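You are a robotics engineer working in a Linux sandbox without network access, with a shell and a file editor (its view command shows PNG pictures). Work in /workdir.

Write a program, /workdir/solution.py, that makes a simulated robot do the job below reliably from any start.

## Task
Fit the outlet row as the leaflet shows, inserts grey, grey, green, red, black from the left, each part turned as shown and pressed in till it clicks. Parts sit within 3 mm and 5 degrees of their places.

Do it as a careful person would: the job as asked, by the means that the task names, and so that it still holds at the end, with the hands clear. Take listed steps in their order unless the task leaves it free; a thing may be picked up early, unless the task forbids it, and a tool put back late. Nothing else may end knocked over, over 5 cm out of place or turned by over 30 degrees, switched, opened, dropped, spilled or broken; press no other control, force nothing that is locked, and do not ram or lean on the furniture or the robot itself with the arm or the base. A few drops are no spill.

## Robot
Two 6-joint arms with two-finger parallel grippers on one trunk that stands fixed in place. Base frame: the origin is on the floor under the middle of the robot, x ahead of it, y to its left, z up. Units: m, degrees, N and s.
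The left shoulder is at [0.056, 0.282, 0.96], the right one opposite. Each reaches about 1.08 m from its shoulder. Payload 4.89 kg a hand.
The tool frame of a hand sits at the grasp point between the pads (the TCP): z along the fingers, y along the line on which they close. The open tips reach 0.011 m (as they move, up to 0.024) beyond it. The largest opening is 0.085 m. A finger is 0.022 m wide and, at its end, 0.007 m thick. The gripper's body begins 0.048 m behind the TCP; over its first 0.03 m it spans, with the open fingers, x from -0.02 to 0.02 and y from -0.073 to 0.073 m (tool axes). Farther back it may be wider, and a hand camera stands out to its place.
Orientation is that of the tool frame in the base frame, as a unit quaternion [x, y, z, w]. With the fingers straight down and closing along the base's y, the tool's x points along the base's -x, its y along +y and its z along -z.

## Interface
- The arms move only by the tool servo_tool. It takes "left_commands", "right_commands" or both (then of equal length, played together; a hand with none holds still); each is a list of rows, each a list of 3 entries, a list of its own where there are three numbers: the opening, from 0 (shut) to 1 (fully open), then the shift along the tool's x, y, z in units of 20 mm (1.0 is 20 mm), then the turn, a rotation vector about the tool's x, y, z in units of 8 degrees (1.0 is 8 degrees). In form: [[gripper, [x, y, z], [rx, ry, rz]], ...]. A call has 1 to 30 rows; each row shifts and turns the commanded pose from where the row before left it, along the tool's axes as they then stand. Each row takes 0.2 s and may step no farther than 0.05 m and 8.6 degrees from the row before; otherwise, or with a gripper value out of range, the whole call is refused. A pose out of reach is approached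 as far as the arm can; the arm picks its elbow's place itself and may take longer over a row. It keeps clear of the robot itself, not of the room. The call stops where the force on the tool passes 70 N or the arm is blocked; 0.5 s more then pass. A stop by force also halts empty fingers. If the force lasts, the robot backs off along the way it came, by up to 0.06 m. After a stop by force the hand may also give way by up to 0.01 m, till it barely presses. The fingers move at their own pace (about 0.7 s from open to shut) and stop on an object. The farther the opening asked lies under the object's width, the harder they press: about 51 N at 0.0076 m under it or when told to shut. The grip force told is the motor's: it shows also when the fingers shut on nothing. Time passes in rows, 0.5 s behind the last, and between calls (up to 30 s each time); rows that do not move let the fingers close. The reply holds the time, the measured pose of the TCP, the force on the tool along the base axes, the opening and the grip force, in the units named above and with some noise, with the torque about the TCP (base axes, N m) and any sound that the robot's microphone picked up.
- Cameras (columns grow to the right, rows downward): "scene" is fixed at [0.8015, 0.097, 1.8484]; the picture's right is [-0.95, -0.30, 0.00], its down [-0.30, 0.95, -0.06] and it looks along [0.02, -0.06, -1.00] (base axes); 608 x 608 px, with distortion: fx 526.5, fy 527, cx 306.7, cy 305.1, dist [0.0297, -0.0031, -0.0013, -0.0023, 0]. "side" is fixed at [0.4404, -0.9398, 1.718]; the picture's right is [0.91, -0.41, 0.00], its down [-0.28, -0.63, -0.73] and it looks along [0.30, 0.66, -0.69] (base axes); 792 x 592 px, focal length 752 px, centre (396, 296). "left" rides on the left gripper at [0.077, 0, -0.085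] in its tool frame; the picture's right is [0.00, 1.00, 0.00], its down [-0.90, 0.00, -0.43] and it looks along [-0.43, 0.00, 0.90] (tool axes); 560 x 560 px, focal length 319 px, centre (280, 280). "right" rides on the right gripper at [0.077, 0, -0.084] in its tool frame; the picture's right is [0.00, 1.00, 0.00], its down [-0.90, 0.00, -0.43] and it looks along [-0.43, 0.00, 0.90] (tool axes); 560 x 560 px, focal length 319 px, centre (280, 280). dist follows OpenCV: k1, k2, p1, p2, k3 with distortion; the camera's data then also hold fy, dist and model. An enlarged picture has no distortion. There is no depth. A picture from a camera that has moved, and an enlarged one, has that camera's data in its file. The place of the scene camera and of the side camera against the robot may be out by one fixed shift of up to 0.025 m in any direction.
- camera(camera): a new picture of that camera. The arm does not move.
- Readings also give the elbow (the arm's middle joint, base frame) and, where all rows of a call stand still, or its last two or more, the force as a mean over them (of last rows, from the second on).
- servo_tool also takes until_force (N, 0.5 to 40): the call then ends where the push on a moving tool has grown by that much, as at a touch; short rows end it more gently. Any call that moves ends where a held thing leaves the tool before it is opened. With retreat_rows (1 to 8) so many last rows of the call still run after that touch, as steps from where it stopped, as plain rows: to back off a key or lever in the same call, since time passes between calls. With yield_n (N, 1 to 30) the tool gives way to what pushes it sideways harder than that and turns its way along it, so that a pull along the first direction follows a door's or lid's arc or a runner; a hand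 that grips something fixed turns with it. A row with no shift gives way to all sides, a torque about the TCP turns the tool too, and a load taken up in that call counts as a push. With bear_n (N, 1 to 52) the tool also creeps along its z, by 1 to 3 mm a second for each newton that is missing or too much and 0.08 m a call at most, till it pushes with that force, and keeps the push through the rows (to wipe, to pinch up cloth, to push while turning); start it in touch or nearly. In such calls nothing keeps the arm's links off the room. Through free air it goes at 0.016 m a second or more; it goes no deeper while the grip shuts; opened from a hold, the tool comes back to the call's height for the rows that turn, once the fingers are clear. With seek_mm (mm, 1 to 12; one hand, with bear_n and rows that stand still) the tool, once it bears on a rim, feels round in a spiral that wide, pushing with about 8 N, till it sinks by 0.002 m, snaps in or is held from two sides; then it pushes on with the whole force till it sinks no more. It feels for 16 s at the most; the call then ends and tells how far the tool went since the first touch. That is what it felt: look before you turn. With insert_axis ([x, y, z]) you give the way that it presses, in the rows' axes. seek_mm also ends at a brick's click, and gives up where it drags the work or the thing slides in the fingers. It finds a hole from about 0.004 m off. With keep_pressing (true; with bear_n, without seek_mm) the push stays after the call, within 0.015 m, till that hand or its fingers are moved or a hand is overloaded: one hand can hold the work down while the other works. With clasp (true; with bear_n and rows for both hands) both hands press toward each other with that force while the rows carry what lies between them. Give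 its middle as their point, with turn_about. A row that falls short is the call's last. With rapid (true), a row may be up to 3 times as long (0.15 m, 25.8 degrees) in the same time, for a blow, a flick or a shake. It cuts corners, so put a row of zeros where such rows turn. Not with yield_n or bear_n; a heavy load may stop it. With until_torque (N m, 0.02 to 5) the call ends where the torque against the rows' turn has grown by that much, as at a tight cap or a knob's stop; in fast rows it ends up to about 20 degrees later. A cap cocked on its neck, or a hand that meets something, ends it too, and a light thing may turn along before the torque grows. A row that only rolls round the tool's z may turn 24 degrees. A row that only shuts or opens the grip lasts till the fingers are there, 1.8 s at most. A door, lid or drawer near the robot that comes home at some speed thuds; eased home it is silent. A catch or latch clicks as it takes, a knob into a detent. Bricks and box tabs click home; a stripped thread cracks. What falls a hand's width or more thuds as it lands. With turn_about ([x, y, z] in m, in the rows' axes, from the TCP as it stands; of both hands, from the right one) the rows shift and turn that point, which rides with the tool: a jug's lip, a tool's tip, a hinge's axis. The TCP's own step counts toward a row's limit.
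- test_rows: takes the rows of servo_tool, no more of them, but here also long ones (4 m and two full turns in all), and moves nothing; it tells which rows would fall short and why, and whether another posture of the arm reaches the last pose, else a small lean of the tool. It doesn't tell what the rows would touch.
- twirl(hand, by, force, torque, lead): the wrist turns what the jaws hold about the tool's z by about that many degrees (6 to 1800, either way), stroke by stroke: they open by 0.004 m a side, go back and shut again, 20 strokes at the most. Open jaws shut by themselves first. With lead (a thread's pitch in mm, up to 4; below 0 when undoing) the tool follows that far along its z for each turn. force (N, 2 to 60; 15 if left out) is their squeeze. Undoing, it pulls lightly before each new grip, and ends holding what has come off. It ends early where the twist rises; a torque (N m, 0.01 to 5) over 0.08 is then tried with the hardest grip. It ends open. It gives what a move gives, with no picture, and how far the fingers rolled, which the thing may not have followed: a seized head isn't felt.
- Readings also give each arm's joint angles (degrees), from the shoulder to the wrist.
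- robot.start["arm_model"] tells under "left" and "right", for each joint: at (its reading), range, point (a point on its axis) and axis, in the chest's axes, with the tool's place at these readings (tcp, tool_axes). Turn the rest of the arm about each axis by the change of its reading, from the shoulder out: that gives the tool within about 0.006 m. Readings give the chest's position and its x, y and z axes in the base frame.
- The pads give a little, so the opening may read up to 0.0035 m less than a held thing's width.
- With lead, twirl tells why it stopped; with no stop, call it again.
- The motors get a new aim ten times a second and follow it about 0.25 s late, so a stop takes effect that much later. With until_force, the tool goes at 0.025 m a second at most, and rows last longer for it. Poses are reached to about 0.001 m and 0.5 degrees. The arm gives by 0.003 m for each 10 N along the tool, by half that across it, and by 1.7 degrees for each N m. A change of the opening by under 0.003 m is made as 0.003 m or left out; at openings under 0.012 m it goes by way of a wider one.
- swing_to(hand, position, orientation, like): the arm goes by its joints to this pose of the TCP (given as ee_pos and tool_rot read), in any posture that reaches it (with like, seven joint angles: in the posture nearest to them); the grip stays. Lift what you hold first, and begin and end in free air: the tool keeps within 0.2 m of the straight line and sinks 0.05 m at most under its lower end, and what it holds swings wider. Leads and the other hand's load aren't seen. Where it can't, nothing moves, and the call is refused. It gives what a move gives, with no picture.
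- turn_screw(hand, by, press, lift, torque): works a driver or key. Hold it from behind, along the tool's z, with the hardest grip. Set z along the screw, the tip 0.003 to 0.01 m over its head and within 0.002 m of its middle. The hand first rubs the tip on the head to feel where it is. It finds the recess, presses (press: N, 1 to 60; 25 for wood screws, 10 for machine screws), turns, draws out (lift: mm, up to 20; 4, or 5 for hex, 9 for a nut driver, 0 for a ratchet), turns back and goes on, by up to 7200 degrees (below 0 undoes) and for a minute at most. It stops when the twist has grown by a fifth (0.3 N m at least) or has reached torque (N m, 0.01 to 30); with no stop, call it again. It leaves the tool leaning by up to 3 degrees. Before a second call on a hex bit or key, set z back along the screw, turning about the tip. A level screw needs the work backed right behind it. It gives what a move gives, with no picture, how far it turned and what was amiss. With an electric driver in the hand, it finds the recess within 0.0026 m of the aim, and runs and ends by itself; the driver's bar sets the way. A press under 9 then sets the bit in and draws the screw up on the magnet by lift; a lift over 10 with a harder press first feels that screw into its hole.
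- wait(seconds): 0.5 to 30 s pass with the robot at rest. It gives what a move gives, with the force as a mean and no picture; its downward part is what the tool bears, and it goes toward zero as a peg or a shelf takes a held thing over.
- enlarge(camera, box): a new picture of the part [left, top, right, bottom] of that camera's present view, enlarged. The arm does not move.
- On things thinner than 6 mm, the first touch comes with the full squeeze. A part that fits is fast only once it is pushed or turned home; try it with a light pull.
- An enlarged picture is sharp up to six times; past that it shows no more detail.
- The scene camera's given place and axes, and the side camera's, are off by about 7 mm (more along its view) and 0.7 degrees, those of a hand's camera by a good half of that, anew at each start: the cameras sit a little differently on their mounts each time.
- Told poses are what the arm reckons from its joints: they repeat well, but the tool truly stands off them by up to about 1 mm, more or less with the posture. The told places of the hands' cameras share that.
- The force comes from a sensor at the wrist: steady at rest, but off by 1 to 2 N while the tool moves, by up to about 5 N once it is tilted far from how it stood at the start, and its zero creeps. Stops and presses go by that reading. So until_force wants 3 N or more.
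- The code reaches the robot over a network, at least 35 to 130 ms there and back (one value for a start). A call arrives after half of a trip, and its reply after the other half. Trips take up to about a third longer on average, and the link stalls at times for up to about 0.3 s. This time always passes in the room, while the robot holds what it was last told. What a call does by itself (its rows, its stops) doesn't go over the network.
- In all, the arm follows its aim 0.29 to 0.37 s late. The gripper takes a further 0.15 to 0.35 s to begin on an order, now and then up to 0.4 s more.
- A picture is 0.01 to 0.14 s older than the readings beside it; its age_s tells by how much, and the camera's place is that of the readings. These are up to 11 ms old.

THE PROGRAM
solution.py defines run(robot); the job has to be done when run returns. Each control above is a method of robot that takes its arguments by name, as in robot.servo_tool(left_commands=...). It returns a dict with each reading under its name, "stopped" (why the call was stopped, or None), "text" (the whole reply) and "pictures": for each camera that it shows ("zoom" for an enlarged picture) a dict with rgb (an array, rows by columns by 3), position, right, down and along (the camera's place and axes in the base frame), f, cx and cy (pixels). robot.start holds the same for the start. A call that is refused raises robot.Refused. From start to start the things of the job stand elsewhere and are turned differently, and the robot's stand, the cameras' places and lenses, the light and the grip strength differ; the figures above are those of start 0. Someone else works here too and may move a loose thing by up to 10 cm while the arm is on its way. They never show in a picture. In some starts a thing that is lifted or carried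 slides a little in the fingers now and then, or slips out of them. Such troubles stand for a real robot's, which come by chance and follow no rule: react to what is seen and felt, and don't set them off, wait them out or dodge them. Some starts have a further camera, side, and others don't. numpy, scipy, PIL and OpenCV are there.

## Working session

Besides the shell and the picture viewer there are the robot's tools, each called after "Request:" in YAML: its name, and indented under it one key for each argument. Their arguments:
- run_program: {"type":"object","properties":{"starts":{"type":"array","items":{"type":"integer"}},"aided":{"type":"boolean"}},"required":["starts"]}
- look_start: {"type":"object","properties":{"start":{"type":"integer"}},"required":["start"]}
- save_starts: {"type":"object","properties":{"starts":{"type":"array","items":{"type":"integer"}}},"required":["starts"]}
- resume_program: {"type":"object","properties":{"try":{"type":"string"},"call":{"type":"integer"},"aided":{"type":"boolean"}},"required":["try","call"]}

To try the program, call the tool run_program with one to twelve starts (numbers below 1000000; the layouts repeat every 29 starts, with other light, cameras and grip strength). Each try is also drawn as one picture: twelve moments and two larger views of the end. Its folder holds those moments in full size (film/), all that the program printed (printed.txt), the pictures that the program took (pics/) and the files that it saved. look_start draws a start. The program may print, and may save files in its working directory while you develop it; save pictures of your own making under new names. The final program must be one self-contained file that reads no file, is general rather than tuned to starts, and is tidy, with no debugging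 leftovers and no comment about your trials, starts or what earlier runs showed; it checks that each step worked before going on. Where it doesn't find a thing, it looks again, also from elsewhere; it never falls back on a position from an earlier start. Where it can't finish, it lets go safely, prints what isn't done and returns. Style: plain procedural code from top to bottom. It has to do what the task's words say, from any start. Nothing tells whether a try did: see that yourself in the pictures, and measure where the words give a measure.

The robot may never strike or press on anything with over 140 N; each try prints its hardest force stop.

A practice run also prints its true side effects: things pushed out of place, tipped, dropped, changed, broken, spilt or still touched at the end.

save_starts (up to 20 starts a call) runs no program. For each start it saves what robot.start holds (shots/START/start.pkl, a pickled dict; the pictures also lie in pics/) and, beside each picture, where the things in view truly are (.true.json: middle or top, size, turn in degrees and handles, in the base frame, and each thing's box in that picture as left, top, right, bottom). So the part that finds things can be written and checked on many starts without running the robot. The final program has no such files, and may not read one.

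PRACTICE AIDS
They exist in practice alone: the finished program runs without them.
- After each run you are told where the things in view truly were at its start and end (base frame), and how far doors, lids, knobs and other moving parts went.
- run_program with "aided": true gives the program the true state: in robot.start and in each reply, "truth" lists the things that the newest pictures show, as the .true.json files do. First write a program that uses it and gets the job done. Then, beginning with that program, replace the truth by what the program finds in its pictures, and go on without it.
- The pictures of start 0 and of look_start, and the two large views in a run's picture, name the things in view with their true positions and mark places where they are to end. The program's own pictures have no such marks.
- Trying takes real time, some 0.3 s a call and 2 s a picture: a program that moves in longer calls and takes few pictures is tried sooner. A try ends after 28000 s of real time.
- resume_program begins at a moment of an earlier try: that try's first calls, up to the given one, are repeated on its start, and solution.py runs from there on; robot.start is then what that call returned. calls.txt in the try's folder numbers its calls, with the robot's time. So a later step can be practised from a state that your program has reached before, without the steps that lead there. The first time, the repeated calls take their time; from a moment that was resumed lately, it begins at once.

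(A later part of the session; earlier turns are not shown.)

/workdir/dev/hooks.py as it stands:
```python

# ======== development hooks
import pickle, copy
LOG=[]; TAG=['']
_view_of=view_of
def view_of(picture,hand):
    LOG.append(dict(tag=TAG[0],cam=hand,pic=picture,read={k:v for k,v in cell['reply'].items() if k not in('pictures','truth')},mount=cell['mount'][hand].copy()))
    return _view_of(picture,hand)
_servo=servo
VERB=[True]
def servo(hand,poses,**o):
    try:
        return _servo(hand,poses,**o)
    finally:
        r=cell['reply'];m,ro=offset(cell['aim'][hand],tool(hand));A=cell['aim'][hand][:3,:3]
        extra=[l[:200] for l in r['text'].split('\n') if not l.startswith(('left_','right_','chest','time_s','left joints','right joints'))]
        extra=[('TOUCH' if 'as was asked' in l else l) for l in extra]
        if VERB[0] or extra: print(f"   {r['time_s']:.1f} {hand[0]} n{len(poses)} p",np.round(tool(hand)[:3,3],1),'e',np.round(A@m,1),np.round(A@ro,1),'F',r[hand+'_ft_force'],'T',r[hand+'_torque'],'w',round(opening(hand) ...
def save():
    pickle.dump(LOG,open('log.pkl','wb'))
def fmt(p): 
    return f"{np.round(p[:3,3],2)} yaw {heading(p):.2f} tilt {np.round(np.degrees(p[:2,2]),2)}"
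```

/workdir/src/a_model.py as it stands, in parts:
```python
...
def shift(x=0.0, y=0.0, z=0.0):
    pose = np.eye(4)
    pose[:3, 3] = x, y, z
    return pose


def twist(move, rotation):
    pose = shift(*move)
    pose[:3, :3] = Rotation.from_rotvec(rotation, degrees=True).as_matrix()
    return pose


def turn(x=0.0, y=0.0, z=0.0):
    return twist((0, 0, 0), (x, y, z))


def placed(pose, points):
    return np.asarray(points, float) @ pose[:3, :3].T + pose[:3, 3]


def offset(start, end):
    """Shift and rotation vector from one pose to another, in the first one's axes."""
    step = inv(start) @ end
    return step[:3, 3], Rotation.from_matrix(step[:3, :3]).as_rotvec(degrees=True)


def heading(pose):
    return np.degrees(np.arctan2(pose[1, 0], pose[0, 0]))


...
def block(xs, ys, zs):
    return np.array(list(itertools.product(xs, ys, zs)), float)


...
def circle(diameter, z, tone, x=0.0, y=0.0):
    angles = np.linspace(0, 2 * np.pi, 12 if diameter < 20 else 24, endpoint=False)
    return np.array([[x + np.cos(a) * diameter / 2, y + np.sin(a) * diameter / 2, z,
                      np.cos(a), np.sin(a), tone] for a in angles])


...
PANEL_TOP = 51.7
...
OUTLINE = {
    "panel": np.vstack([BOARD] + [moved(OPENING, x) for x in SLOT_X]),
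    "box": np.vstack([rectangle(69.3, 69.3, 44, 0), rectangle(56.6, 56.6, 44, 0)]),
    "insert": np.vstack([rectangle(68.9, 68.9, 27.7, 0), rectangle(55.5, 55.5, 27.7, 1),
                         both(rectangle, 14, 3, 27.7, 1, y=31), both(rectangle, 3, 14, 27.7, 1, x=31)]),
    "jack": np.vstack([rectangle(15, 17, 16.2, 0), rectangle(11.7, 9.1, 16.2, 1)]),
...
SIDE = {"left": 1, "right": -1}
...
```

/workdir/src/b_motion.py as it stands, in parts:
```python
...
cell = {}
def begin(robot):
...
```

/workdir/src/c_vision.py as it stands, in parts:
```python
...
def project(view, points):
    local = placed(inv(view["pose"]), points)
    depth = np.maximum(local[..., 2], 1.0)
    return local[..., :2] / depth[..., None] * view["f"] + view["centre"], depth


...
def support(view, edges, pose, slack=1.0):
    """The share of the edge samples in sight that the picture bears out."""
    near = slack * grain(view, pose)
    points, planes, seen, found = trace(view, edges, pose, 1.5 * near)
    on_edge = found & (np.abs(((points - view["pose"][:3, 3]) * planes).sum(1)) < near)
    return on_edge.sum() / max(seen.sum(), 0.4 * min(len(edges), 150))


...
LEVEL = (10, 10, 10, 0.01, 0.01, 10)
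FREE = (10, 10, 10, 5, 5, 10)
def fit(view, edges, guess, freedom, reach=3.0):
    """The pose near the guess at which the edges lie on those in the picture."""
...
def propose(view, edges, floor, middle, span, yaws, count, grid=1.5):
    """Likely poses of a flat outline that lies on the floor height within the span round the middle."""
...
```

Request:
run_program:
  starts: [3,5,6,1,10,23]
  aided: true

```text
start 3: the program ran to its end; ended at 47 s after 32 calls; force stops 0; side effects: none; picture: runs/007_start3/film.png
truly, at the start (base frame, m): flush box middle [0.949, 0.237, 0.762], turned -89.0 degrees; flush box middle [0.696, 0.091, 0.762], turned -81.0 degrees; flush box middle [0.708, 0.0, 0.762], turned -90.0 degrees; flush box middle [0.681, -0.103, 0.762], turned -86.0 degrees; flush box middle [0.951, -0.276, 0.762], turned -83.0 degrees; power insert middle [0.727, 0.28, 0.758], turned -16.0 degrees; power insert middle [0.814, 0.426, 0.758], turned -50.0 degrees; charger insert middle [0.838, 0.311, 0.758], turned -102.0 degrees; aerial insert middle [0.978, 0.365, 0.761], turned 41.0 degrees; data insert middle [0.678, 0.4, 0.758], turned -76.0 degrees; network jack middle [0.826, -0.095, 0.748], turned -99.0 degrees; network jack middle [0.769, -0.288, 0.748], turned -75.0 degrees; five-way frame middle [0.951, -0.009, 0.746], turned -89.0 degrees; power cover middle [0.699, -0.392, 0.747], turned -51.0 degrees; power cover middle [0.825, -0.28, 0.747], turned -1.0 degrees; charger cover middle [0.688, -0.304, 0.747], turned -92.0 degrees
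truly, at the end (base frame, m): flush box middle [0.949, 0.237, 0.762], turned -89.0 degrees; flush box middle [0.696, 0.091, 0.762], turned -81.0 degrees; flush box middle [0.708, 0.0, 0.762], turned -90.0 degrees; flush box middle [0.681, -0.103, 0.762], turned -86.0 degrees; flush box middle [0.951, -0.276, 0.762], turned -83.0 degrees; power insert middle [0.727, 0.28, 0.758], turned -16.0 degrees; power insert middle [0.814, 0.426, 0.758], turned -50.0 degrees; charger insert middle [0.838, 0.311, 0.758], turned -102.0 degrees; aerial insert middle [0.978, 0.365, 0.761], turned 41.0 degrees; data insert middle [0.678, 0.4, 0.758], turned -76.0 degrees; network jack middle [0.826, -0.095, 0.748], turned -99.0 degrees; network jack middle [0.769, -0.288, 0.748], turned -75.0 degrees; five-way frame middle [0.951, -0.009, 0.746], turned -89.0 degrees; power cover middle [0.699, -0.392, 0.747], turned -51.0 degrees; power cover middle [0.825, -0.28, 0.747], turned -1.0 degrees; charger cover middle [0.688, -0.304, 0.747], turned -92.0 degrees
   2.1 l n7 p [ 519.   430.3 1000.3] e [-1.   0.3  0.3] [0.  0.1 0. ] F [0.0, -0.1, 0.1] T [0.01, -0.04, 0.01] w 85.3 0.0  
   4.0 r n6 p [ 520.1 -429.1 1000.3] e [0.1 0.9 0.3] [0. 0. 0.] F [0.4, 0.3, 0.8] T [-0.04, 0.07, 0.01] w 85.3 0.2  
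   7.0 l n12 p [739.7  89.8 999.8] e [-0.3 -0.2 -0.2] [0.1 0.1 0. ] F [0.1, 0.3, -0.2] T [-0.04, 0.02, -0.01] w 85.3 0.1  
unreachable 0 -15
   9.9 l n11 p [800.7  49.2 925.4] e [-0.7  0.4  0.1] [ 0.1  0.  -0.2] F [-0.1, 0.3, -0.1] T [-0.05, -0.05, -0.02] w 85.3 0.1  
   13.0 l n12 p [732.  100.3 906.3] e [-0.9  0.3 -0.4] [0.1 0.  0. ] F [-0.6, -0.9, 0.6] T [0.11, -0.04, 0.03] w 85.3 0.1  
   16.1 l n12 p [801.  151.8 925.3] e [-0.4  0.6 -0. ] [-0.2  0.2  0. ] F [-0.3, 0.2, -0.3] T [-0.02, -0.05, -0.02] w 85.3 0.0  
   19.0 l n11 p [788.4 100.4 932.5] e [-1.1  0.4 -0.3] [-0.   0.   0.2] F [-0.4, -0.3, -0.2] T [0.03, -0.05, -0.02] w 85.3 0.1  
   21.1 l n7 p [759.2 330.1 979.7] e [-0.8  0.1 -0.3] [-0.1  0.   0.1] F [0.1, -0.4, -0.5] T [0.07, -0.01, -0.03] w 85.3 0.1  
   22.6 l n4 p [879.1 330.2 980.3] e [-0.9  0.2  0.3] [-0.   0.   0.1] F [-0.6, -0.2, 0.4] T [0.01, -0.06, -0.03] w 85.3 0.0  
   25.5 l n11 p [519.1 429.3 999.6] e [-0.9 -0.7 -0.4] [-0.1  0.   0.1] F [-0.1, 0.0, -0.1] T [0.03, -0.03, 0.0] w 85.3 0.0  
   28.6 r n12 p [ 740.   -88.9 1000. ] e [0.  1.1 0. ] [-0.1  0.  -0. ] F [-0.1, -0.1, 0.5] T [-0.01, -0.01, 0.0] w 85.3 0.1  
unreachable 0 -15
   31.5 r n11 p [ 800.9 -150.7  925.1] e [-0.5  0.5 -0.2] [-0.  0. -0.] F [0.0, 0.9, 0.6] T [-0.14, 0.01, 0.01] w 85.3 0.0  
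   34.5 r n12 p [733.  -99.8 906.4] e [ 0.1  0.2 -0.3] [-0.  -0.1  0.1] F [-0.3, 0.3, -0.6] T [-0.05, -0.06, 0.01] w 85.3 0.0  
   37.6 r n12 p [800.7 -48.4 925.2] e [-0.7  0.4 -0.1] [0.  0.  0.1] F [-0.2, 0.2, 0.1] T [-0.06, -0.02, 0.01] w 85.3 0.0  
   40.5 r n11 p [789.3 -99.7 932.5] e [-0.2  0.3 -0.3] [-0.1 -0.3  0.1] F [-0.1, 0.4, 0.5] T [-0.07, 0.01, 0.02] w 85.3 0.1  
   42.7 r n7 p [ 760.1 -329.6  980. ] e [0.1 0.4 0. ] [-0.   0.1  0.1] F [-0.3, 0.6, 0.9] T [-0.09, -0.02, 0.01] w 85.3 0.1  
   44.1 r n4 p [ 879.5 -329.3  980. ] e [-0.5  0.7 -0. ] [-0.1  0.3  0.2] F [0.2, 0.2, 0.5] T [-0.05, 0.02, 0.0] w 85.3 0.0  
   47.0 r n11 p [ 519.9 -428.9 1000.2] e [-0.1  1.1  0.2] [-0.1  0.1  0.1] F [0.6, 0.5, 0.5] T [-0.09, 0.07, 0.0] w 85.3 0.1

start 5: the program ran to its end; ended at 49 s after 32 calls; force stops 0; side effects: none; picture: runs/007_start5/film.png
truly, at the start (base frame, m): flush box middle [0.979, 0.281, 0.762], turned -88.0 degrees; flush box middle [0.692, 0.1, 0.762], turned -93.0 degrees; flush box middle [0.684, 0.002, 0.762], turned -97.0 degrees; flush box middle [0.666, -0.115, 0.762], turned -84.0 degrees; flush box middle [0.959, -0.27, 0.762], turned -80.0 degrees; power insert middle [0.681, 0.245, 0.758], turned 6.0 degrees; power insert middle [0.85, 0.432, 0.758], turned -95.0 degrees; charger insert middle [0.812, 0.275, 0.758], turned -77.0 degrees; aerial insert middle [0.946, 0.38, 0.761], turned 14.0 degrees; data insert middle [0.686, 0.393, 0.758], turned -86.0 degrees; network jack middle [0.792, -0.228, 0.748], turned -71.0 degrees; network jack middle [0.816, -0.15, 0.748], turned -85.0 degrees; five-way frame middle [0.938, 0.009, 0.746], turned -90.0 degrees; power cover middle [0.744, -0.391, 0.747],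 turned -118.0 degrees; power cover middle [0.801, -0.301, 0.747], turned 5.0 degrees; charger cover middle [0.685, -0.292, 0.747], turned -80.0 degrees
truly, at the end (base frame, m): flush box middle [0.979, 0.281, 0.762], turned -88.0 degrees; flush box middle [0.692, 0.1, 0.762], turned -93.0 degrees; flush box middle [0.684, 0.002, 0.762], turned -97.0 degrees; flush box middle [0.666, -0.115, 0.762], turned -84.0 degrees; flush box middle [0.959, -0.27, 0.762], turned -80.0 degrees; power insert middle [0.681, 0.245, 0.758], turned 6.0 degrees; power insert middle [0.85, 0.432, 0.758], turned -95.0 degrees; charger insert middle [0.812, 0.275, 0.758], turned -77.0 degrees; aerial insert middle [0.946, 0.38, 0.761], turned 14.0 degrees; data insert middle [0.686, 0.393, 0.758], turned -86.0 degrees; network jack middle [0.792, -0.228, 0.748], turned -71.0 degrees; network jack middle [0.816, -0.15, 0.748], turned -85.0 degrees; five-way frame middle [0.938, 0.009, 0.746], turned -90.0 degrees; power cover middle [0.744, -0.391, 0.747], turned -118.0 degrees; power cover middle [0.801, -0.301, 0.747], turned 5.0 degrees; charger cover middle [0.685, -0.292, 0.747], turned -80.0 degrees
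   2.3 l n8 p [520.6 430.5 999.7] e [ 0.6  0.5 -0.3] [-0.1  0.  -0.1] F [0.0, -0.5, -0.2] T [0.09, -0.01, 0.01] w 85.1 0.0  
   4.6 r n8 p [ 520.4 -430.2 1000. ] e [ 0.4 -0.2  0. ] [ 0.  -0.1 -0.1] F [-0.1, -0.3, -0.2] T [0.04, 0.01, -0.01] w 85.1 0.0  
   7.7 l n12 p [ 739.8   89.9 1000. ] e [-0.2 -0.1 -0. ] [ 0.   0.  -0.1] F [-0.4, 0.1, 0.1] T [-0.01, -0.04, 0.0] w 85.1 0.0  
unreachable 0 -15
   10.7 l n11 p [801.1  49.4 925. ] e [-0.3  0.6 -0.3] [-0.  -0.1 -0. ] F [-0.3, 0.3, 0.4] T [-0.04, -0.03, 0.01] w 85.1 0.1  
   13.8 l n12 p [733.9 100.4 906.6] e [ 1.   0.4 -0.1] [ 0.1 -0.2  0. ] F [-0.7, 1.8, -0.2] T [-0.2, -0.12, -0.07] w 85.1 0.1  
   17.0 l n12 p [801.9 151.5 925.4] e [0.5 0.3 0.1] [ 0.1 -0.  -0.1] F [-0.6, 0.2, -0.5] T [-0.04, -0.08, 0.02] w 85.1 0.0  
   20.0 l n11 p [789.7 100.2 933. ] e [0.2 0.2 0.2] [-0.2  0.1 -0. ] F [0.0, -0.1, 0.0] T [0.01, 0.03, -0.01] w 85.1 0.1  
   22.1 l n7 p [760.2 330.2 979.7] e [ 0.2  0.2 -0.3] [-0.2  0.1 -0.1] F [-0.1, -0.3, 0.1] T [0.06, 0.0, 0.0] w 85.1 0.2  
   23.7 l n4 p [880.5 330.2 979.8] e [ 0.5  0.2 -0.2] [-0.2  0.2 -0.1] F [-0.4, -0.2, 0.0] T [0.02, -0.05, 0.0] w 85.1 0.3  
   26.7 l n11 p [520.2 429.9 999.6] e [ 0.2 -0.1 -0.4] [-0.2  0.1 -0.1] F [0.2, 0.0, 0.3] T [0.02, 0.03, -0.01] w 85.1 0.1  
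   29.9 r n12 p [739.8 -89.7 999.8] e [-0.2  0.3 -0.2] [ 0.  -0.1 -0. ] F [0.1, 0.2, -0.2] T [-0.03, 0.02, 0.0] w 85.1 0.1  
unreachable 0 -15
   32.9 r n11 p [ 801.  -150.9  925.1] e [-0.4  0.3 -0.2] [-0.1 -0.1  0.2] F [-0.1, -0.1, 0.0] T [0.01, -0.03, 0.02] w 85.1 0.0  
   36.1 r n12 p [732.6 -99.7 906.4] e [-0.3  0.3 -0.3] [-0.2  0.   0.3] F [0.6, -1.3, 0.1] T [0.16, 0.04, 0.09] w 85.1 0.0  
   39.2 r n12 p [800.3 -48.9 925.2] e [-1.1 -0.1 -0.1] [ 0.1 -0.   0.1] F [-0.4, -0.9, -0.2] T [0.11, -0.04, 0.0] w 85.1 0.1  
   42.2 r n11 p [ 789.2 -100.   932.1] e [-0.3 -0.  -0.6] [0.1 0.1 0.2] F [-0.2, -0.4, 0.2] T [0.07, -0.02, 0.0] w 85.1 0.1  
   44.4 r n7 p [ 759.9 -329.9  980.1] e [-0.1  0.1  0.1] [0.1 0.  0.2] F [-0.2, -0.3, -0.1] T [0.04, -0.02, 0.01] w 85.1 0.1  
   46.0 r n4 p [ 880.  -329.4  979.8] e [ 0.   0.6 -0.2] [0.1 0.1 0.2] F [-0.7, -0.3, 0.1] T [0.05, -0.09, -0.02] w 85.1 0.0  
   48.9 r n11 p [ 520.1 -430.2 1000. ] e [ 0.1 -0.2 -0. ] [0.1 0.  0.2] F [-0.6, -0.1, -0.2] T [0.02, -0.07, -0.01] w 85.1 0.1

start 6: the program ran to its end; ended at 48 s after 32 calls; force stops 0; side effects: none; picture: runs/007_start6/film.png
truly, at the start (base frame, m): flush box middle [0.94, 0.265, 0.762], turned -95.0 degrees; flush box middle [0.709, 0.101, 0.762], turned -98.0 degrees; flush box middle [0.704, -0.01, 0.762], turned -93.0 degrees; flush box middle [0.676, -0.109, 0.762], turned -93.0 degrees; flush box middle [0.961, -0.278, 0.762], turned -86.0 degrees; power insert middle [0.694, 0.216, 0.758], turned -30.0 degrees; power insert middle [0.819, 0.38, 0.758], turned -75.0 degrees; charger insert middle [0.831, 0.271, 0.758], turned -96.0 degrees; aerial insert middle [0.965, 0.377, 0.761], turned -3.0 degrees; data insert middle [0.687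, 0.394, 0.758], turned -114.0 degrees; network jack middle [0.821, -0.082, 0.748], turned -95.0 degrees; network jack middle [0.688, -0.217, 0.748], turned -59.0 degrees; five-way frame middle [0.946, -0.02, 0.746], turned -90.0 degrees; power cover middle [0.733, -0.4, 0.747], turned -61.0 degrees; power cover middle [0.849, -0.26, 0.747], turned -32.0 degrees; charger cover middle [0.704, -0.316, 0.747], turned -93.0 degrees
truly, at the end (base frame, m): flush box middle [0.94, 0.265, 0.762], turned -95.0 degrees; flush box middle [0.709, 0.101, 0.762], turned -98.0 degrees; flush box middle [0.704, -0.01, 0.762], turned -93.0 degrees; flush box middle [0.676, -0.109, 0.762], turned -93.0 degrees; flush box middle [0.961, -0.278, 0.762], turned -86.0 degrees; power insert middle [0.694, 0.216, 0.758], turned -30.0 degrees; power insert middle [0.819, 0.38, 0.758], turned -75.0 degrees; charger insert middle [0.831, 0.271, 0.758], turned -96.0 degrees; aerial insert middle [0.965, 0.377, 0.761], turned -3.0 degrees; data insert middle [0.687, 0.394, 0.758], turned -114.0 degrees; network jack middle [0.821, -0.082, 0.748], turned -95.0 degrees; network jack middle [0.688, -0.217, 0.748], turned -59.0 degrees; five-way frame middle [0.946, -0.02, 0.746], turned -90.0 degrees; power cover middle [0.733, -0.4, 0.747], turned -61.0 degrees; power cover middle [0.849, -0.26, 0.747], turned -32.0 degrees; charger cover middle [0.704, -0.316, 0.747], turned -93.0 degrees
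   2.3 l n8 p [ 520.2  430.9 1000.2] e [0.2 0.9 0.2] [0. 0. 0.] F [0.1, 0.3, 0.1] T [-0.03, 0.02, 0.0] w 85.3 0.1  
   3.9 r n5 p [ 519.8 -429.7  999.5] e [-0.2  0.3 -0.5] [ 0.1  0.  -0.1] F [-0.2, 0.7, -0.1] T [-0.09, -0.01, 0.0] w 85.3 0.0  
   7.0 l n12 p [ 739.6   90.4 1000.1] e [-0.4  0.4  0.1] [ 0.1  0.  -0.1] F [0.0, 0.3, -0.1] T [-0.05, 0.0, 0.0] w 85.3 0.1  
unreachable 0 -15
   9.9 l n11 p [802.   49.3 925.2] e [ 0.6  0.5 -0.1] [ 0.  -0.1 -0. ] F [-0.2, 0.6, -0.1] T [-0.08, -0.05, -0.01] w 85.3 0.1  
   13.1 l n12 p [733.2 100.4 906.9] e [0.3 0.4 0.2] [ 0.2 -0.2  0.2] F [0.0, 0.1, -0.7] T [0.02, -0.03, 0.03] w 85.3 0.0  
   16.2 l n12 p [801.9 151.4 925.1] e [ 0.5  0.2 -0.2] [0.2 0.1 0.1] F [-0.2, -0.4, -0.3] T [0.04, -0.02, 0.02] w 85.3 0.0  
   19.2 l n11 p [789.9  99.7 932.7] e [ 0.4 -0.3 -0.1] [-0.   0.1  0.1] F [0.4, 0.1, 0.0] T [-0.01, 0.06, 0.01] w 85.3 0.1  
   21.3 l n7 p [760.3 330.8 980.7] e [0.3 0.8 0.7] [-0.1  0.1  0.1] F [0.2, 0.1, 0.2] T [-0.01, 0.0, -0.01] w 85.3 0.0  
   22.9 l n4 p [880.5 330.4 980.1] e [0.5 0.4 0.1] [-0.1  0.2 -0. ] F [0.0, 0.6, 0.0] T [-0.08, 0.0, 0.01] w 85.3 0.1  
   25.8 l n11 p [520.  430.3 999.9] e [ 0.   0.3 -0.1] [-0.1  0.  -0. ] F [0.3, 0.2, -0.3] T [-0.01, 0.05, 0.0] w 85.3 0.0  
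   28.9 r n12 p [739.3 -89.5 999.9] e [-0.7  0.5 -0.1] [-0.1  0.  -0. ] F [-0.2, 0.0, 0.3] T [0.0, -0.03, -0.02] w 85.3 0.0  
unreachable 0 -15
   31.9 r n11 p [ 801.3 -150.1  925.1] e [-0.1  1.1 -0.2] [ 0.2 -0.1 -0. ] F [-1.7, -0.4, 0.1] T [0.05, -0.24, -0.05] w 85.3 0.1  
   35.0 r n12 p [732.5 -99.7 906.6] e [-0.4  0.3 -0.1] [-0.  -0.2  0.1] F [-1.7, 0.0, -0.8] T [0.02, -0.3, -0.02] w 85.3 0.0  
   38.3 r n12 p [801.2 -48.3 925.1] e [-0.2  0.5 -0.2] [-0.  -0.1  0. ] F [-0.8, -0.2, 0.3] T [0.04, -0.15, 0.0] w 85.3 0.0  
   41.3 r n11 p [ 789.2 -100.   933.2] e [-0.3  0.   0.5] [ 0.2  0.  -0.1] F [-1.0, 0.2, -1.0] T [-0.03, -0.15, -0.02] w 85.3 0.0  
   43.4 r n7 p [ 760.7 -329.5  980.2] e [0.7 0.5 0.2] [ 0.2 -0.1 -0.2] F [0.0, 0.5, -0.2] T [-0.07, 0.01, -0.01] w 85.3 0.0  
   45.0 r n4 p [ 880.1 -328.8  979.6] e [ 0.1  1.2 -0.4] [ 0.1  0.  -0.1] F [0.2, -0.4, 0.1] T [0.05, 0.01, 0.02] w 85.3 0.0  
   47.9 r n11 p [ 520.7 -429.7  999.8] e [ 0.7  0.3 -0.2] [ 0.1 -0.1 -0.2] F [0.2, 0.6, 0.2] T [-0.08, 0.02, -0.01] w 85.3 0.0

start 1: the program ran to its end; ended at 48 s after 32 calls; force stops 0; side effects: none; picture: runs/007_start1/film.png
truly, at the start (base frame, m): flush box middle [0.925, 0.272, 0.762], turned -86.0 degrees; flush box middle [0.678, 0.101, 0.762], turned -95.0 degrees; flush box middle [0.701, 0.003, 0.762], turned -97.0 degrees; flush box middle [0.688, -0.114, 0.762], turned -96.0 degrees; flush box middle [0.948, -0.258, 0.762], turned -70.0 degrees; power insert middle [0.723, 0.255, 0.758], turned -27.0 degrees; power insert middle [0.863, 0.371, 0.758], turned -98.0 degrees; charger insert middle [0.825, 0.28, 0.758], turned -94.0 degrees; aerial insert middle [0.966, 0.4, 0.761], turned 27.0 degrees; data insert middle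 [0.707, 0.422, 0.758], turned -87.0 degrees; network jack middle [0.671, -0.185, 0.748], turned -104.0 degrees; network jack middle [0.732, -0.22, 0.748], turned -108.0 degrees; five-way frame middle [0.939, -0.009, 0.746], turned -88.0 degrees; power cover middle [0.696, -0.416, 0.747], turned -83.0 degrees; power cover middle [0.82, -0.248, 0.747], turned -14.0 degrees; charger cover middle [0.722, -0.282, 0.747], turned -87.0 degrees
truly, at the end (base frame, m): flush box middle [0.925, 0.272, 0.762], turned -86.0 degrees; flush box middle [0.678, 0.101, 0.762], turned -95.0 degrees; flush box middle [0.701, 0.003, 0.762], turned -97.0 degrees; flush box middle [0.688, -0.114, 0.762], turned -96.0 degrees; flush box middle [0.948, -0.258, 0.762], turned -70.0 degrees; power insert middle [0.723, 0.255, 0.758], turned -27.0 degrees; power insert middle [0.863, 0.371, 0.758], turned -98.0 degrees; charger insert middle [0.825, 0.28, 0.758], turned -94.0 degrees; aerial insert middle [0.966, 0.4, 0.761], turned 27.0 degrees; data insert middle [0.707, 0.422, 0.758], turned -87.0 degrees; network jack middle [0.671, -0.185, 0.748], turned -104.0 degrees; network jack middle [0.732, -0.22, 0.748], turned -108.0 degrees; five-way frame middle [0.939, -0.009, 0.746], turned -88.0 degrees; power cover middle [0.696, -0.416, 0.747], turned -83.0 degrees; power cover middle [0.82, -0.248, 0.747], turned -14.0 degrees; charger cover middle [0.722, -0.282, 0.747], turned -87.0 degrees
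   2.1 l n7 p [ 519.8  430.7 1000.6] e [-0.2  0.7  0.6] [0. 0. 0.] F [0.1, -0.2, -0.3] T [0.02, 0.02, 0.01] w 85.1 0.2  
   4.2 r n7 p [ 520.  -429.3 1000.5] e [-0.   0.7  0.5] [0.1 0.  0. ] F [0.0, 0.3, 0.3] T [-0.04, 0.01, 0.01] w 85.1 0.0  
   7.4 l n12 p [740.   90.  999.9] e [ 0.   0.  -0.1] [ 0.   0.  -0.1] F [-0.9, 1.4, -0.6] T [-0.19, -0.11, 0.01] w 85.1 0.1  
unreachable 0 -15
   10.3 l n11 p [801.2  49.1 925.2] e [-0.2  0.3 -0.1] [ 0.1 -0.2  0. ] F [-0.4, 0.1, -0.2] T [0.01, -0.07, 0.0] w 85.1 0.0  
   13.5 l n12 p [732.9 100.5 907.4] e [0.  0.5 0.7] [ 0.  -0.3 -0.1] F [0.2, 0.6, -0.4] T [-0.06, -0.02, -0.04] w 85.1 0.0  
   16.6 l n12 p [801.3 151.8 925.2] e [-0.1  0.6 -0.1] [ 0.1  0.1 -0.1] F [-0.7, 0.7, -0.4] T [-0.11, -0.1, 0.02] w 85.1 0.0  
   19.6 l n11 p [789.8 100.3 933.6] e [0.3 0.3 0.8] [0.1 0.  0.1] F [-0.6, 0.4, -0.6] T [-0.07, -0.07, 0.01] w 85.1 0.1  
   21.7 l n7 p [760.1 330.5 980.5] e [0.1 0.5 0.5] [-0.  0.  0.] F [-0.1, 0.2, -0.4] T [-0.01, -0.01, 0.0] w 85.1 0.0  
   23.2 l n4 p [879.9 330.1 979.9] e [-0.1  0.1 -0.1] [0.1 0.1 0. ] F [-1.3, 1.6, -0.5] T [-0.23, -0.18, 0.01] w 85.1 0.1  
   26.2 l n11 p [520.  429.9 999.8] e [ 0.  -0.1 -0.2] [-0.  0.  0.] F [-0.2, 0.0, -0.8] T [0.0, -0.01, 0.01] w 85.1 0.0  
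   29.2 r n12 p [ 739.8  -88.9 1000.2] e [-0.2  1.1  0.2] [-0.  0. -0.] F [-0.1, 0.1, 0.7] T [-0.03, 0.0, 0.01] w 85.1 0.0  
unreachable 0 -15
   32.2 r n11 p [ 801.3 -150.4  925.5] e [-0.1  0.8  0.2] [ 0.1 -0.   0.3] F [-0.2, 0.3, -0.2] T [-0.01, -0.01, 0.0] w 85.1 0.0  
   35.4 r n12 p [733.  -99.5 906.7] e [0.1 0.5 0. ] [-0.  -0.1  0. ] F [-0.6, -0.1, -0.5] T [0.05, -0.07, 0.01] w 85.1 0.1  
   38.5 r n12 p [800.6 -48.2 925. ] e [-0.8  0.6 -0.3] [-0.   0.4 -0.1] F [-0.1, 0.1, -0.5] T [-0.05, -0.02, -0.01] w 85.1 0.0  
   41.5 r n11 p [789.2 -99.3 932.3] e [-0.3  0.7 -0.4] [0.2 0.1 0.2] F [0.3, 0.4, 0.0] T [-0.05, 0.04, -0.01] w 85.1 0.1  
   43.6 r n7 p [ 759.9 -329.2  980.5] e [-0.1  0.8  0.5] [0.3 0.  0.1] F [0.8, 0.1, -0.4] T [-0.01, 0.13, 0.0] w 85.1 0.0  
   45.1 r n4 p [ 880.3 -328.8  979.8] e [ 0.3  1.2 -0.2] [0.2 0.1 0.1] F [-0.6, 0.0, -0.2] T [0.02, -0.09, 0.01] w 85.1 0.1  
   48.1 r n11 p [ 520.2 -429.6  999.9] e [ 0.2  0.4 -0.1] [-0.   0.   0.1] F [0.3, 0.1, -0.2] T [0.01, 0.05, 0.01] w 85.1 0.0

start 10: the program ran to its end; ended at 48 s after 32 calls; force stops 0; side effects: none; picture: runs/007_start10/film.png
truly, at the start (base frame, m): flush box middle [0.943, 0.244, 0.762], turned -110.0 degrees; flush box middle [0.69, 0.148, 0.762], turned -100.0 degrees; flush box middle [0.706, -0.013, 0.762], turned -89.0 degrees; flush box middle [0.673, -0.106, 0.762], turned -97.0 degrees; flush box middle [0.955, -0.264, 0.762], turned -93.0 degrees; power insert middle [0.693, 0.261, 0.758], turned -11.0 degrees; power insert middle [0.836, 0.409, 0.758], turned -95.0 degrees; charger insert middle [0.809, 0.234, 0.758], turned -118.0 degrees; aerial insert middle [0.95, 0.357, 0.761], turned 12.0 degrees; data insert middle [0.71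, 0.404, 0.758], turned -117.0 degrees; network jack middle [0.647, -0.184, 0.748], turned -82.0 degrees; network jack middle [0.699, -0.203, 0.748], turned -102.0 degrees; five-way frame middle [0.946, -0.011, 0.746], turned -88.0 degrees; power cover middle [0.795, -0.409, 0.747], turned -100.0 degrees; power cover middle [0.852, -0.288, 0.747], turned -5.0 degrees; charger cover middle [0.748, -0.288, 0.747], turned -79.0 degrees
truly, at the end (base frame, m): flush box middle [0.943, 0.244, 0.762], turned -110.0 degrees; flush box middle [0.69, 0.148, 0.762], turned -100.0 degrees; flush box middle [0.706, -0.013, 0.762], turned -89.0 degrees; flush box middle [0.673, -0.106, 0.762], turned -97.0 degrees; flush box middle [0.955, -0.264, 0.762], turned -93.0 degrees; power insert middle [0.693, 0.261, 0.758], turned -11.0 degrees; power insert middle [0.836, 0.409, 0.758], turned -95.0 degrees; charger insert middle [0.809, 0.234, 0.758], turned -118.0 degrees; aerial insert middle [0.95, 0.357, 0.761], turned 12.0 degrees; data insert middle [0.71, 0.404, 0.758], turned -117.0 degrees; network jack middle [0.647, -0.184, 0.748], turned -82.0 degrees; network jack middle [0.699, -0.203, 0.748], turned -102.0 degrees; five-way frame middle [0.946, -0.011, 0.746], turned -88.0 degrees; power cover middle [0.795, -0.409, 0.747], turned -100.0 degrees; power cover middle [0.852, -0.288, 0.747], turned -5.0 degrees; charger cover middle [0.748, -0.288, 0.747], turned -79.0 degrees
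   2.3 l n8 p [519.4 430.3 999.5] e [-0.6  0.3 -0.5] [-0.1 -0.1 -0. ] F [0.4, 0.1, -0.2] T [-0.01, 0.05, -0.01] w 85.1 0.1  
   4.2 r n6 p [ 520.2 -430.3 1000.2] e [ 0.2 -0.3  0.2] [ 0.   0.  -0.1] F [0.5, 0.1, -0.4] T [0.0, 0.07, -0.03] w 85.1 0.0  
   7.4 l n12 p [ 739.8   90.3 1000.4] e [-0.2  0.3  0.4] [0. 0. 0.] F [-0.2, 0.6, -0.3] T [-0.1, -0.02, -0.01] w 85.1 0.0  
unreachable 0 -15
   10.3 l n11 p [801.5  49.  925.2] e [ 0.1  0.2 -0.1] [0.1 0.1 0.2] F [0.2, 0.5, 0.7] T [-0.12, 0.03, 0.01] w 85.1 0.1  
   13.5 l n12 p [733.1 100.8 906.4] e [ 0.2  0.8 -0.3] [-0.  0. -0.] F [1.6, 0.2, -0.3] T [-0.03, 0.16, -0.04] w 85.1 0.0  
   16.7 l n12 p [801.6 152.1 925.3] e [ 0.2  0.9 -0. ] [-0.  -0.1 -0.1] F [-0.3, -0.4, -0.7] T [0.06, -0.07, 0.01] w 85.1 0.1  
   19.6 l n11 p [789.9 100.7 932.4] e [ 0.4  0.7 -0.4] [ 0.1 -0.1 -0.1] F [0.1, 0.2, 0.0] T [-0.03, 0.01, 0.0] w 85.1 0.0  
   21.8 l n7 p [759.7 330.4 979.6] e [-0.3  0.4 -0.4] [ 0.1 -0.2 -0.1] F [0.0, -0.2, 0.0] T [0.01, -0.02, 0.0] w 85.1 0.2  
   23.4 l n4 p [879.5 330.6 979.8] e [-0.5  0.6 -0.2] [ 0.1 -0.1 -0.1] F [-0.2, 0.4, -0.1] T [-0.07, -0.05, 0.0] w 85.1 0.0  
   26.3 l n11 p [519.7 430.1 999.3] e [-0.3  0.1 -0.7] [ 0.1 -0.2 -0.1] F [0.5, 0.3, 0.1] T [-0.03, 0.05, 0.0] w 85.1 0.1  
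   29.4 r n12 p [ 739.7  -89.8 1000.2] e [-0.3  0.2  0.2] [ 0.   0.  -0.1] F [0.3, -0.5, -0.3] T [0.08, 0.05, -0.02] w 85.1 0.1  
unreachable 0 -15
   32.4 r n11 p [ 801.2 -150.8  925.4] e [-0.2  0.4  0.1] [0.1 0.1 0.1] F [-0.3, 0.3, 0.1] T [-0.02, -0.06, -0.02] w 85.1 0.1  
   35.6 r n12 p [ 733.3 -100.1  906.4] e [ 0.4 -0.1 -0.3] [ 0.2 -0.2  0.3] F [0.2, -0.4, 0.7] T [0.07, 0.04, 0.02] w 85.1 0.0  
   38.8 r n12 p [801.1 -48.7 925.7] e [-0.3  0.1  0.4] [-0.1  0.   0. ] F [0.1, 0.0, -0.5] T [-0.02, 0.01, 0.0] w 85.1 0.0  
   41.7 r n11 p [ 788.8 -100.3  932.8] e [-0.7 -0.3  0. ] [-0.1  0.2  0.2] F [0.4, 0.5, -0.4] T [-0.06, 0.06, -0.02] w 85.1 0.0  
   43.9 r n7 p [ 760.  -330.   980.7] e [-0.   0.   0.7] [-0.1  0.2  0.1] F [0.9, 0.6, 0.1] T [-0.09, 0.12, -0.01] w 85.1 0.1  
   45.5 r n4 p [ 880.4 -329.4  980.1] e [0.4 0.6 0.1] [-0.1  0.3  0.1] F [-0.3, 0.0, 0.0] T [0.01, -0.05, 0.0] w 85.1 0.0  
   48.5 r n11 p [ 520.1 -429.9 1000.2] e [0.1 0.1 0.2] [-0.   0.   0.1] F [0.7, -0.1, -0.4] T [0.02, 0.1, -0.03] w 85.1 0.1

start 23: the program ran to its end; ended at 50 s after 32 calls; force stops 0; side effects: none; picture: runs/007_start23/film.png
truly, at the start (base frame, m): flush box middle [0.915, 0.241, 0.762], turned -73.0 degrees; flush box middle [0.703, 0.113, 0.762], turned -107.0 degrees; flush box middle [0.707, 0.001, 0.762], turned -78.0 degrees; flush box middle [0.706, -0.118, 0.762], turned -91.0 degrees; flush box middle [0.998, -0.276, 0.762], turned -91.0 degrees; power insert middle [0.671, 0.221, 0.758], turned -8.0 degrees; power insert middle [0.862, 0.406, 0.758], turned -76.0 degrees; charger insert middle [0.783, 0.255, 0.758], turned -84.0 degrees; aerial insert middle [0.96, 0.363, 0.761], turned -2.0 degrees; data insert middle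 [0.694, 0.384, 0.758], turned -57.0 degrees; network jack middle [0.824, -0.133, 0.748], turned -87.0 degrees; network jack middle [0.707, -0.193, 0.748], turned -80.0 degrees; five-way frame middle [0.937, -0.015, 0.746], turned -91.0 degrees; power cover middle [0.821, -0.448, 0.747], turned -82.0 degrees; power cover middle [0.784, -0.309, 0.747], turned -7.0 degrees; charger cover middle [0.677, -0.289, 0.747], turned -69.0 degrees
truly, at the end (base frame, m): flush box middle [0.915, 0.241, 0.762], turned -73.0 degrees; flush box middle [0.703, 0.113, 0.762], turned -107.0 degrees; flush box middle [0.707, 0.001, 0.762], turned -78.0 degrees; flush box middle [0.706, -0.118, 0.762], turned -91.0 degrees; flush box middle [0.998, -0.276, 0.762], turned -91.0 degrees; power insert middle [0.671, 0.221, 0.758], turned -8.0 degrees; power insert middle [0.862, 0.406, 0.758], turned -76.0 degrees; charger insert middle [0.783, 0.255, 0.758], turned -84.0 degrees; aerial insert middle [0.96, 0.363, 0.761], turned -2.0 degrees; data insert middle [0.694, 0.384, 0.758], turned -57.0 degrees; network jack middle [0.824, -0.133, 0.748], turned -87.0 degrees; network jack middle [0.707, -0.193, 0.748], turned -80.0 degrees; five-way frame middle [0.937, -0.015, 0.746], turned -91.0 degrees; power cover middle [0.821, -0.448, 0.747], turned -82.0 degrees; power cover middle [0.784, -0.309, 0.747], turned -7.0 degrees; charger cover middle [0.677, -0.289, 0.747], turned -69.0 degrees
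   2.4 l n8 p [519.5 429.8 999.9] e [-0.5 -0.2 -0.1] [ 0.   0.  -0.1] F [-0.9, 0.0, 0.2] T [-0.01, -0.13, 0.0] w 85.3 0.0  
   4.7 r n8 p [ 520.3 -430.   999.7] e [ 0.3 -0.  -0.3] [ 0.1  0.  -0.1] F [0.0, 0.3, 0.2] T [-0.05, 0.01, -0.01] w 85.3 0.0  
   7.9 l n12 p [739.9  90.1 999.9] e [-0.1  0.1 -0.1] [ 0.   0.  -0.1] F [-0.1, 0.2, 0.5] T [-0.05, 0.0, -0.01] w 85.3 0.1  
unreachable 0 -15
   10.9 l n11 p [801.5  49.5 924.9] e [ 0.1  0.7 -0.4] [-0.1  0.1 -0.1] F [0.0, 0.4, 1.0] T [-0.09, 0.02, -0.02] w 85.3 0.0  
   14.2 l n12 p [733.3 100.8 907. ] e [0.4 0.8 0.3] [-0.   0.2  0.1] F [1.4, 0.7, 2.6] T [-0.08, 0.33, -0.06] w 85.3 0.1  
   17.4 l n12 p [801.8 151.9 925.4] e [0.4 0.7 0.1] [-0.1  0.   0.2] F [-0.8, -0.4, 0.6] T [0.06, -0.12, 0.02] w 85.3 0.0  
   20.5 l n11 p [789.8 100.2 933. ] e [0.3 0.2 0.2] [-0.1 -0.1  0.1] F [0.1, 0.3, 0.8] T [-0.04, 0.02, 0.0] w 85.3 0.1  
   22.7 l n7 p [759.8 330.6 979.8] e [-0.2  0.6 -0.2] [-0.1 -0.1  0.1] F [-0.3, -0.1, 0.4] T [0.03, -0.05, -0.01] w 85.3 0.1  
   24.4 l n4 p [879.6 329.8 979.8] e [-0.4 -0.2 -0.2] [-0.  0. -0.] F [-0.7, 0.7, 0.6] T [-0.11, -0.11, -0.01] w 85.3 0.0  
   27.4 l n11 p [520.  430.2 999.5] e [ 0.   0.2 -0.5] [-0.1 -0.1  0.1] F [0.7, -0.8, 0.4] T [0.11, 0.07, 0.0] w 85.3 0.0  
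   30.6 r n12 p [739.5 -89.6 999.7] e [-0.5  0.4 -0.3] [ 0.   0.1 -0.1] F [-0.4, -0.8, 0.1] T [0.12, -0.06, 0.0] w 85.3 0.0  
unreachable 0 -15
   33.6 r n11 p [ 801.5 -150.1  925.4] e [0.1 1.1 0.1] [-0.2  0.1  0.1] F [-0.2, -1.5, -0.4] T [0.21, -0.07, 0.01] w 85.3 0.0  
   36.9 r n12 p [732.6 -99.8 906.9] e [-0.3  0.2  0.2] [-0.  0.  0.] F [0.2, -3.8, -0.7] T [0.49, -0.06, 0.21] w 85.3 0.0  
   40.2 r n12 p [800.9 -48.5 925.1] e [-0.5  0.3 -0.2] [-0.3 -0.   0.2] F [0.0, 0.5, 0.4] T [-0.08, 0.01, 0.0] w 85.3 0.2  
   43.3 r n11 p [788.9 -99.2 933.2] e [-0.6  0.8  0.5] [ 0.2 -0.1  0.3] F [0.1, 0.3, -0.2] T [-0.04, 0.02, -0.01] w 85.3 0.0  
   45.5 r n7 p [ 760.1 -329.5  980.6] e [0.1 0.5 0.6] [ 0.3 -0.1  0.3] F [-0.1, 0.3, 0.6] T [-0.05, -0.01, -0.01] w 85.3 0.1  
   47.2 r n4 p [ 879.9 -329.5  980.2] e [-0.1  0.5  0.2] [ 0.2 -0.1  0.3] F [-0.7, 0.2, 0.6] T [-0.03, -0.09, 0.01] w 85.3 0.1  
   50.2 r n11 p [ 520.4 -430.  1000.2] e [ 0.4 -0.   0.2] [ 0.1 -0.1  0.3] F [0.6, -0.2, 0.7] T [0.03, 0.09, -0.01] w 85.3 0.1
```

```bash
cd /workdir; python3 - <<'E'
s=open('dev/hooks.py').read()
s=s.replace("import pickle, copy\n","import pickle, copy\nDBG=open('dbg.txt','w')\ndef dbg(*a):\n    print(*a,file=DBG,flush=True)\n").replace("if VERB[0] or extra: print(","if VERB[0] or extra: dbg(")
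open('dev/hooks.py','w').write(s)
E
cat > dev/off.py <<'E'
import pickle,sys,glob,json,time,os
os.chdir('/workdir')
for f in sorted(glob.glob('src/[a-z]_*.py')): exec(compile(open(f).read(),f,'exec'))
class Fake: pass
def load(run):
    L=pickle.load(open(run+'/log.pkl','rb'))
    r=Fake(); n=int(run.split('start')[-1].split('_')[0].rstrip('/')); r.start=pickle.load(open(f'shots/{n if n<40 else n%29}/start.pkl','rb')); begin(r)
    return L
def truth(run):
    n=int(run.split('start')[-1].split('_')[0].rstrip('/'))%29
    return json.load(open(f'shots/{n}/pics/000_scene.true.json'))['things']
def V(l,own=False):
    cell['reply']=l['read']
    if own: cell['mount'][l['cam']]=l['mount']
    v=view_of(l['pic'],l['cam']); v['rgb']=l['pic']['rgb']; return v
def fmt(p): return f"{np.round(p[:3,3],2)} yaw {heading(p):.2f} tilt {np.round(np.degrees(p[:2,2]),2)}"
def overlay(v,items=(),mask=True):
    im=v['rgb'][...,::-1].copy()
    if mask:
        cs,_=cv2.findContours(v['hidden'],cv2.RETR_LIST,cv2.CHAIN_APPROX_SIMPLE); cv2.drawContours(im,cs,-1,(255,0,255),1)
    for e,p in items:
        for u in project(v,placed(p,e[:,:3]))[0]: cv2.circle(im,tuple(int(round(a*16)) for a in np.clip(u,-999,2000)),16,(0,255,0),-1,cv2.LINE_AA,4)
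    return im
def sheet(ims,cols=3,W=560):
    ims=[cv2.resize(i,(W,W),interpolation=cv2.INTER_AREA) for i in ims]
    while len(ims)%cols: ims.append(ims[0]*0)
    cv2.imwrite('/tmp/m.png',np.vstack([np.hstack(ims[i:i+cols]) for i in range(0,len(ims),cols)]))
E
cat > src/d_find.py <<'E'

# ---------------------------------------------------------------- finding things

def solve_mount(sightings):
    """How the camera sits on its hand, and where the level panel is, from several looks at it."""
    probes = block((-120, 120), (-55, 55), (PANEL_TOP,))
    first = sightings[0][1]

    def unpack(x):
        return twist(x[:3], x[3:6]), shift(*(first[:3, 3] + x[6:9])) @ turn(z=heading(first) + x[9])

    def misfit(x):
        mount, panel = unpack(x)
        gaps = [placed(view["told"] @ mount @ inv(view["pose"]) @ seen, probes) - placed(panel, probes)
                for view, seen in sightings]
        return np.r_[np.ravel(gaps), x[:3] * 0.1, x[3:6]]

    answer = least_squares(misfit, np.zeros(10), loss="soft_l1", f_scale=0.5)
    return *unpack(answer.x), np.sqrt(np.mean(answer.fun[:-6] ** 2))

E
cat > /tmp/t1.py <<'E'
exec(open('/workdir/dev/off.py').read())
ims=[];out={}
for run in sorted(glob.glob('runs/007*')):
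    L=load(run)
    for h in SIDE:
        ls=[l for l in L if l['cam']==h]
        v=V(ls[0]);t=time.time()
        c=[propose(v,OUTLINE['panel'],z,(820,0),330,np.arange(-110,-69,2),1,3)[0] for z in (700,720,740,760,780)]
        sc,p=max(c,key=lambda a:a[0])
        p=fit(v,OUTLINE['panel'],p,LEVEL,8)
        print(run,h,np.round([a[0] for a in c],2),fmt(p),round(support(v,OUTLINE['panel'],p),2),round(time.time()-t,1))
        S=[]
        for l in ls[1:5]:
            v=V(l);g=propose(v,OUTLINE['panel'],p[2,3],p[:3,3],240,[heading(p)],1)[0][1]
            q=fit(v,OUTLINE['panel'],fit(v,OUTLINE['panel'],g,LEVEL,6),FREE,1.5);S.append((v,q))
        m,pan,rms=solve_mount(S);cell['mount'][h]=m;out[run,h]=(m,pan)
        print('     ',[round(support(v,OUTLINE['panel'],q),2) for v,q in S],np.round(np.r_[offset(np.eye(4),m)],2),fmt(pan),round(rms,2))
        if run.endswith('t23'): ims+=[overlay(V(l),[(OUTLINE['panel'],pan)]) for l in (ls[0],ls[1],ls[5])]
sheet(ims);pickle.dump(out,open('/tmp/cal.pkl','wb'))
E
python3 /tmp/t1.py
```

```text
runs/007_start1 left [0.36 0.46 0.63 0.41 0.27] [ 8.2006e+02 -7.4000e-01  7.4247e+02] yaw -90.86 tilt [-0.  0.] 0.63 0.6
      [np.float64(0.92), np.float64(0.69), np.float64(0.65), np.float64(0.82)] [-1.15  0.51 -0.03  0.26  0.32 -0.57] [8.1976e+02 8.1000e-01 7.4146e+02] yaw -90.31 tilt [0. 0.] 0.19
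runs/007_start1 right [0.35 0.39 0.55 0.32 0.26] [823.83  -2.99 742.14] yaw -90.54 tilt [-0.  0.] 0.54 0.6
      [np.float64(0.86), np.float64(0.67), np.float64(0.66), np.float64(0.67)] [-0.96 -3.66  1.35 -0.16  0.45 -0.21] [ 8.2084e+02 -5.7000e-01  7.3986e+02] yaw -90.27 tilt [0. 0.] 0.22
runs/007_start10 left [0.38 0.48 0.65 0.39 0.31] [ 8.1887e+02 -4.0000e-01  7.3998e+02] yaw -90.00 tilt [-0.    0.01] 0.8 0.6
      [np.float64(0.99), np.float64(0.93), np.float64(0.9), np.float64(0.96)] [0.69 1.61 0.08 0.07 0.08 0.08] [820.52   1.04 740.03] yaw -90.06 tilt [0. 0.] 0.15
runs/007_start10 right [0.38 0.52 0.72 0.37 0.29] [820.52  -5.82 738.24] yaw -90.09 tilt [-0.  0.] 0.93 0.6
      [np.float64(1.0), np.float64(0.95), np.float64(0.86), np.float64(0.95)] [ 4.12  0.72 -2.08  0.08  0.23 -0.08] [ 8.1996e+02 -4.1000e-01  7.3991e+02] yaw -89.91 tilt [0. 0.] 0.12
runs/007_start23 left [0.36 0.45 0.61 0.37 0.24] [820.97  -2.1  741.21] yaw -89.87 tilt [0.01 0.02] 0.62 0.6
      [np.float64(0.89), np.float64(0.71), np.float64(0.65), np.float64(0.7)] [-0.72 -2.87  0.54 -0.35  0.25  0.23] [820.18  -1.03 740.14] yaw -90.14 tilt [0. 0.] 0.13
runs/007_start23 right [0.37 0.45 0.61 0.38 0.24] [822.44   4.31 739.77] yaw -89.85 tilt [-0.   -0.02] 0.74 0.6
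      [np.float64(0.88), np.float64(0.73), np.float64(0.71), np.float64(0.81)] [-1.5  -1.1  -2.03  0.29 -0.48  0.13] [ 8.1943e+02 -3.7000e-01  7.3956e+02] yaw -90.00 tilt [0. 0.] 0.15
runs/007_start3 left [0.42 0.57 0.58 0.33 0.34] [820.6    1.49 733.21] yaw -90.03 tilt [ 0.   -0.01] 0.78 0.6
      [np.float64(0.98), np.float64(0.86), np.float64(0.84), np.float64(0.92)] [-0.95  3.15 -5.44  0.18  0.02 -0.15] [ 8.2040e+02 -2.0000e-02  7.3877e+02] yaw -89.83 tilt [0. 0.] 0.29
runs/007_start3 right [0.39 0.46 0.71 0.42 0.34] [822.54  -2.55 741.47] yaw -89.80 tilt [-0.    0.03] 0.93 0.6
      [np.float64(0.99), np.float64(0.97), np.float64(0.89), np.float64(1.0)] [ 0.38 -0.92 -0.44  0.52  0.29  0.33] [8.1934e+02 2.1000e-01 7.4048e+02] yaw -90.18 tilt [0. 0.] 0.13
runs/007_start5 left [0.37 0.45 0.64 0.38 0.27] [815.76   2.04 742.83] yaw -90.39 tilt [ 0.   -0.01] 0.76 0.6
      [np.float64(1.0), np.float64(0.87), np.float64(0.77), np.float64(0.92)] [-1.91  0.9   4.08 -0.24  0.06 -0.39] [8.2004e+02 3.9000e-01 7.3954e+02] yaw -89.94 tilt [0. 0.] 0.09
runs/007_start5 right [0.36 0.51 0.68 0.37 0.26] [823.18   1.18 736.35] yaw -90.17 tilt [0.   0.01] 0.78 0.6
      [np.float64(1.0), np.float64(0.88), np.float64(0.86), np.float64(0.91)] [-3.08 -0.22 -5.28 -0.05  0.18 -0.06] [ 8.2043e+02 -5.4000e-01  7.4121e+02] yaw -90.07 tilt [0. 0.] 0.19
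runs/007_start6 left [0.39 0.48 0.62 0.4  0.28] [ 8.2418e+02 -4.4000e-01  7.4094e+02] yaw -89.88 tilt [-0.    0.01] 0.73 0.6
      [np.float64(0.96), np.float64(0.82), np.float64(0.79), np.float64(0.9)] [-1.28  1.37 -2.07  0.8   0.31  0.12] [8.2044e+02 4.0000e-01 7.4040e+02] yaw -90.05 tilt [0. 0.] 0.09
runs/007_start6 right [0.39 0.47 0.67 0.38 0.29] [ 8.2534e+02 -6.9000e-01  7.3984e+02] yaw -89.89 tilt [-0.    0.01] 0.88 0.6
      [np.float64(1.0), np.float64(0.96), np.float64(0.89), np.float64(0.98)] [ 0.58 -4.45 -2.31  0.18 -0.01  0.19] [ 8.1986e+02 -2.6000e-01  7.3965e+02] yaw -90.08 tilt [0. 0.] 0.13
```

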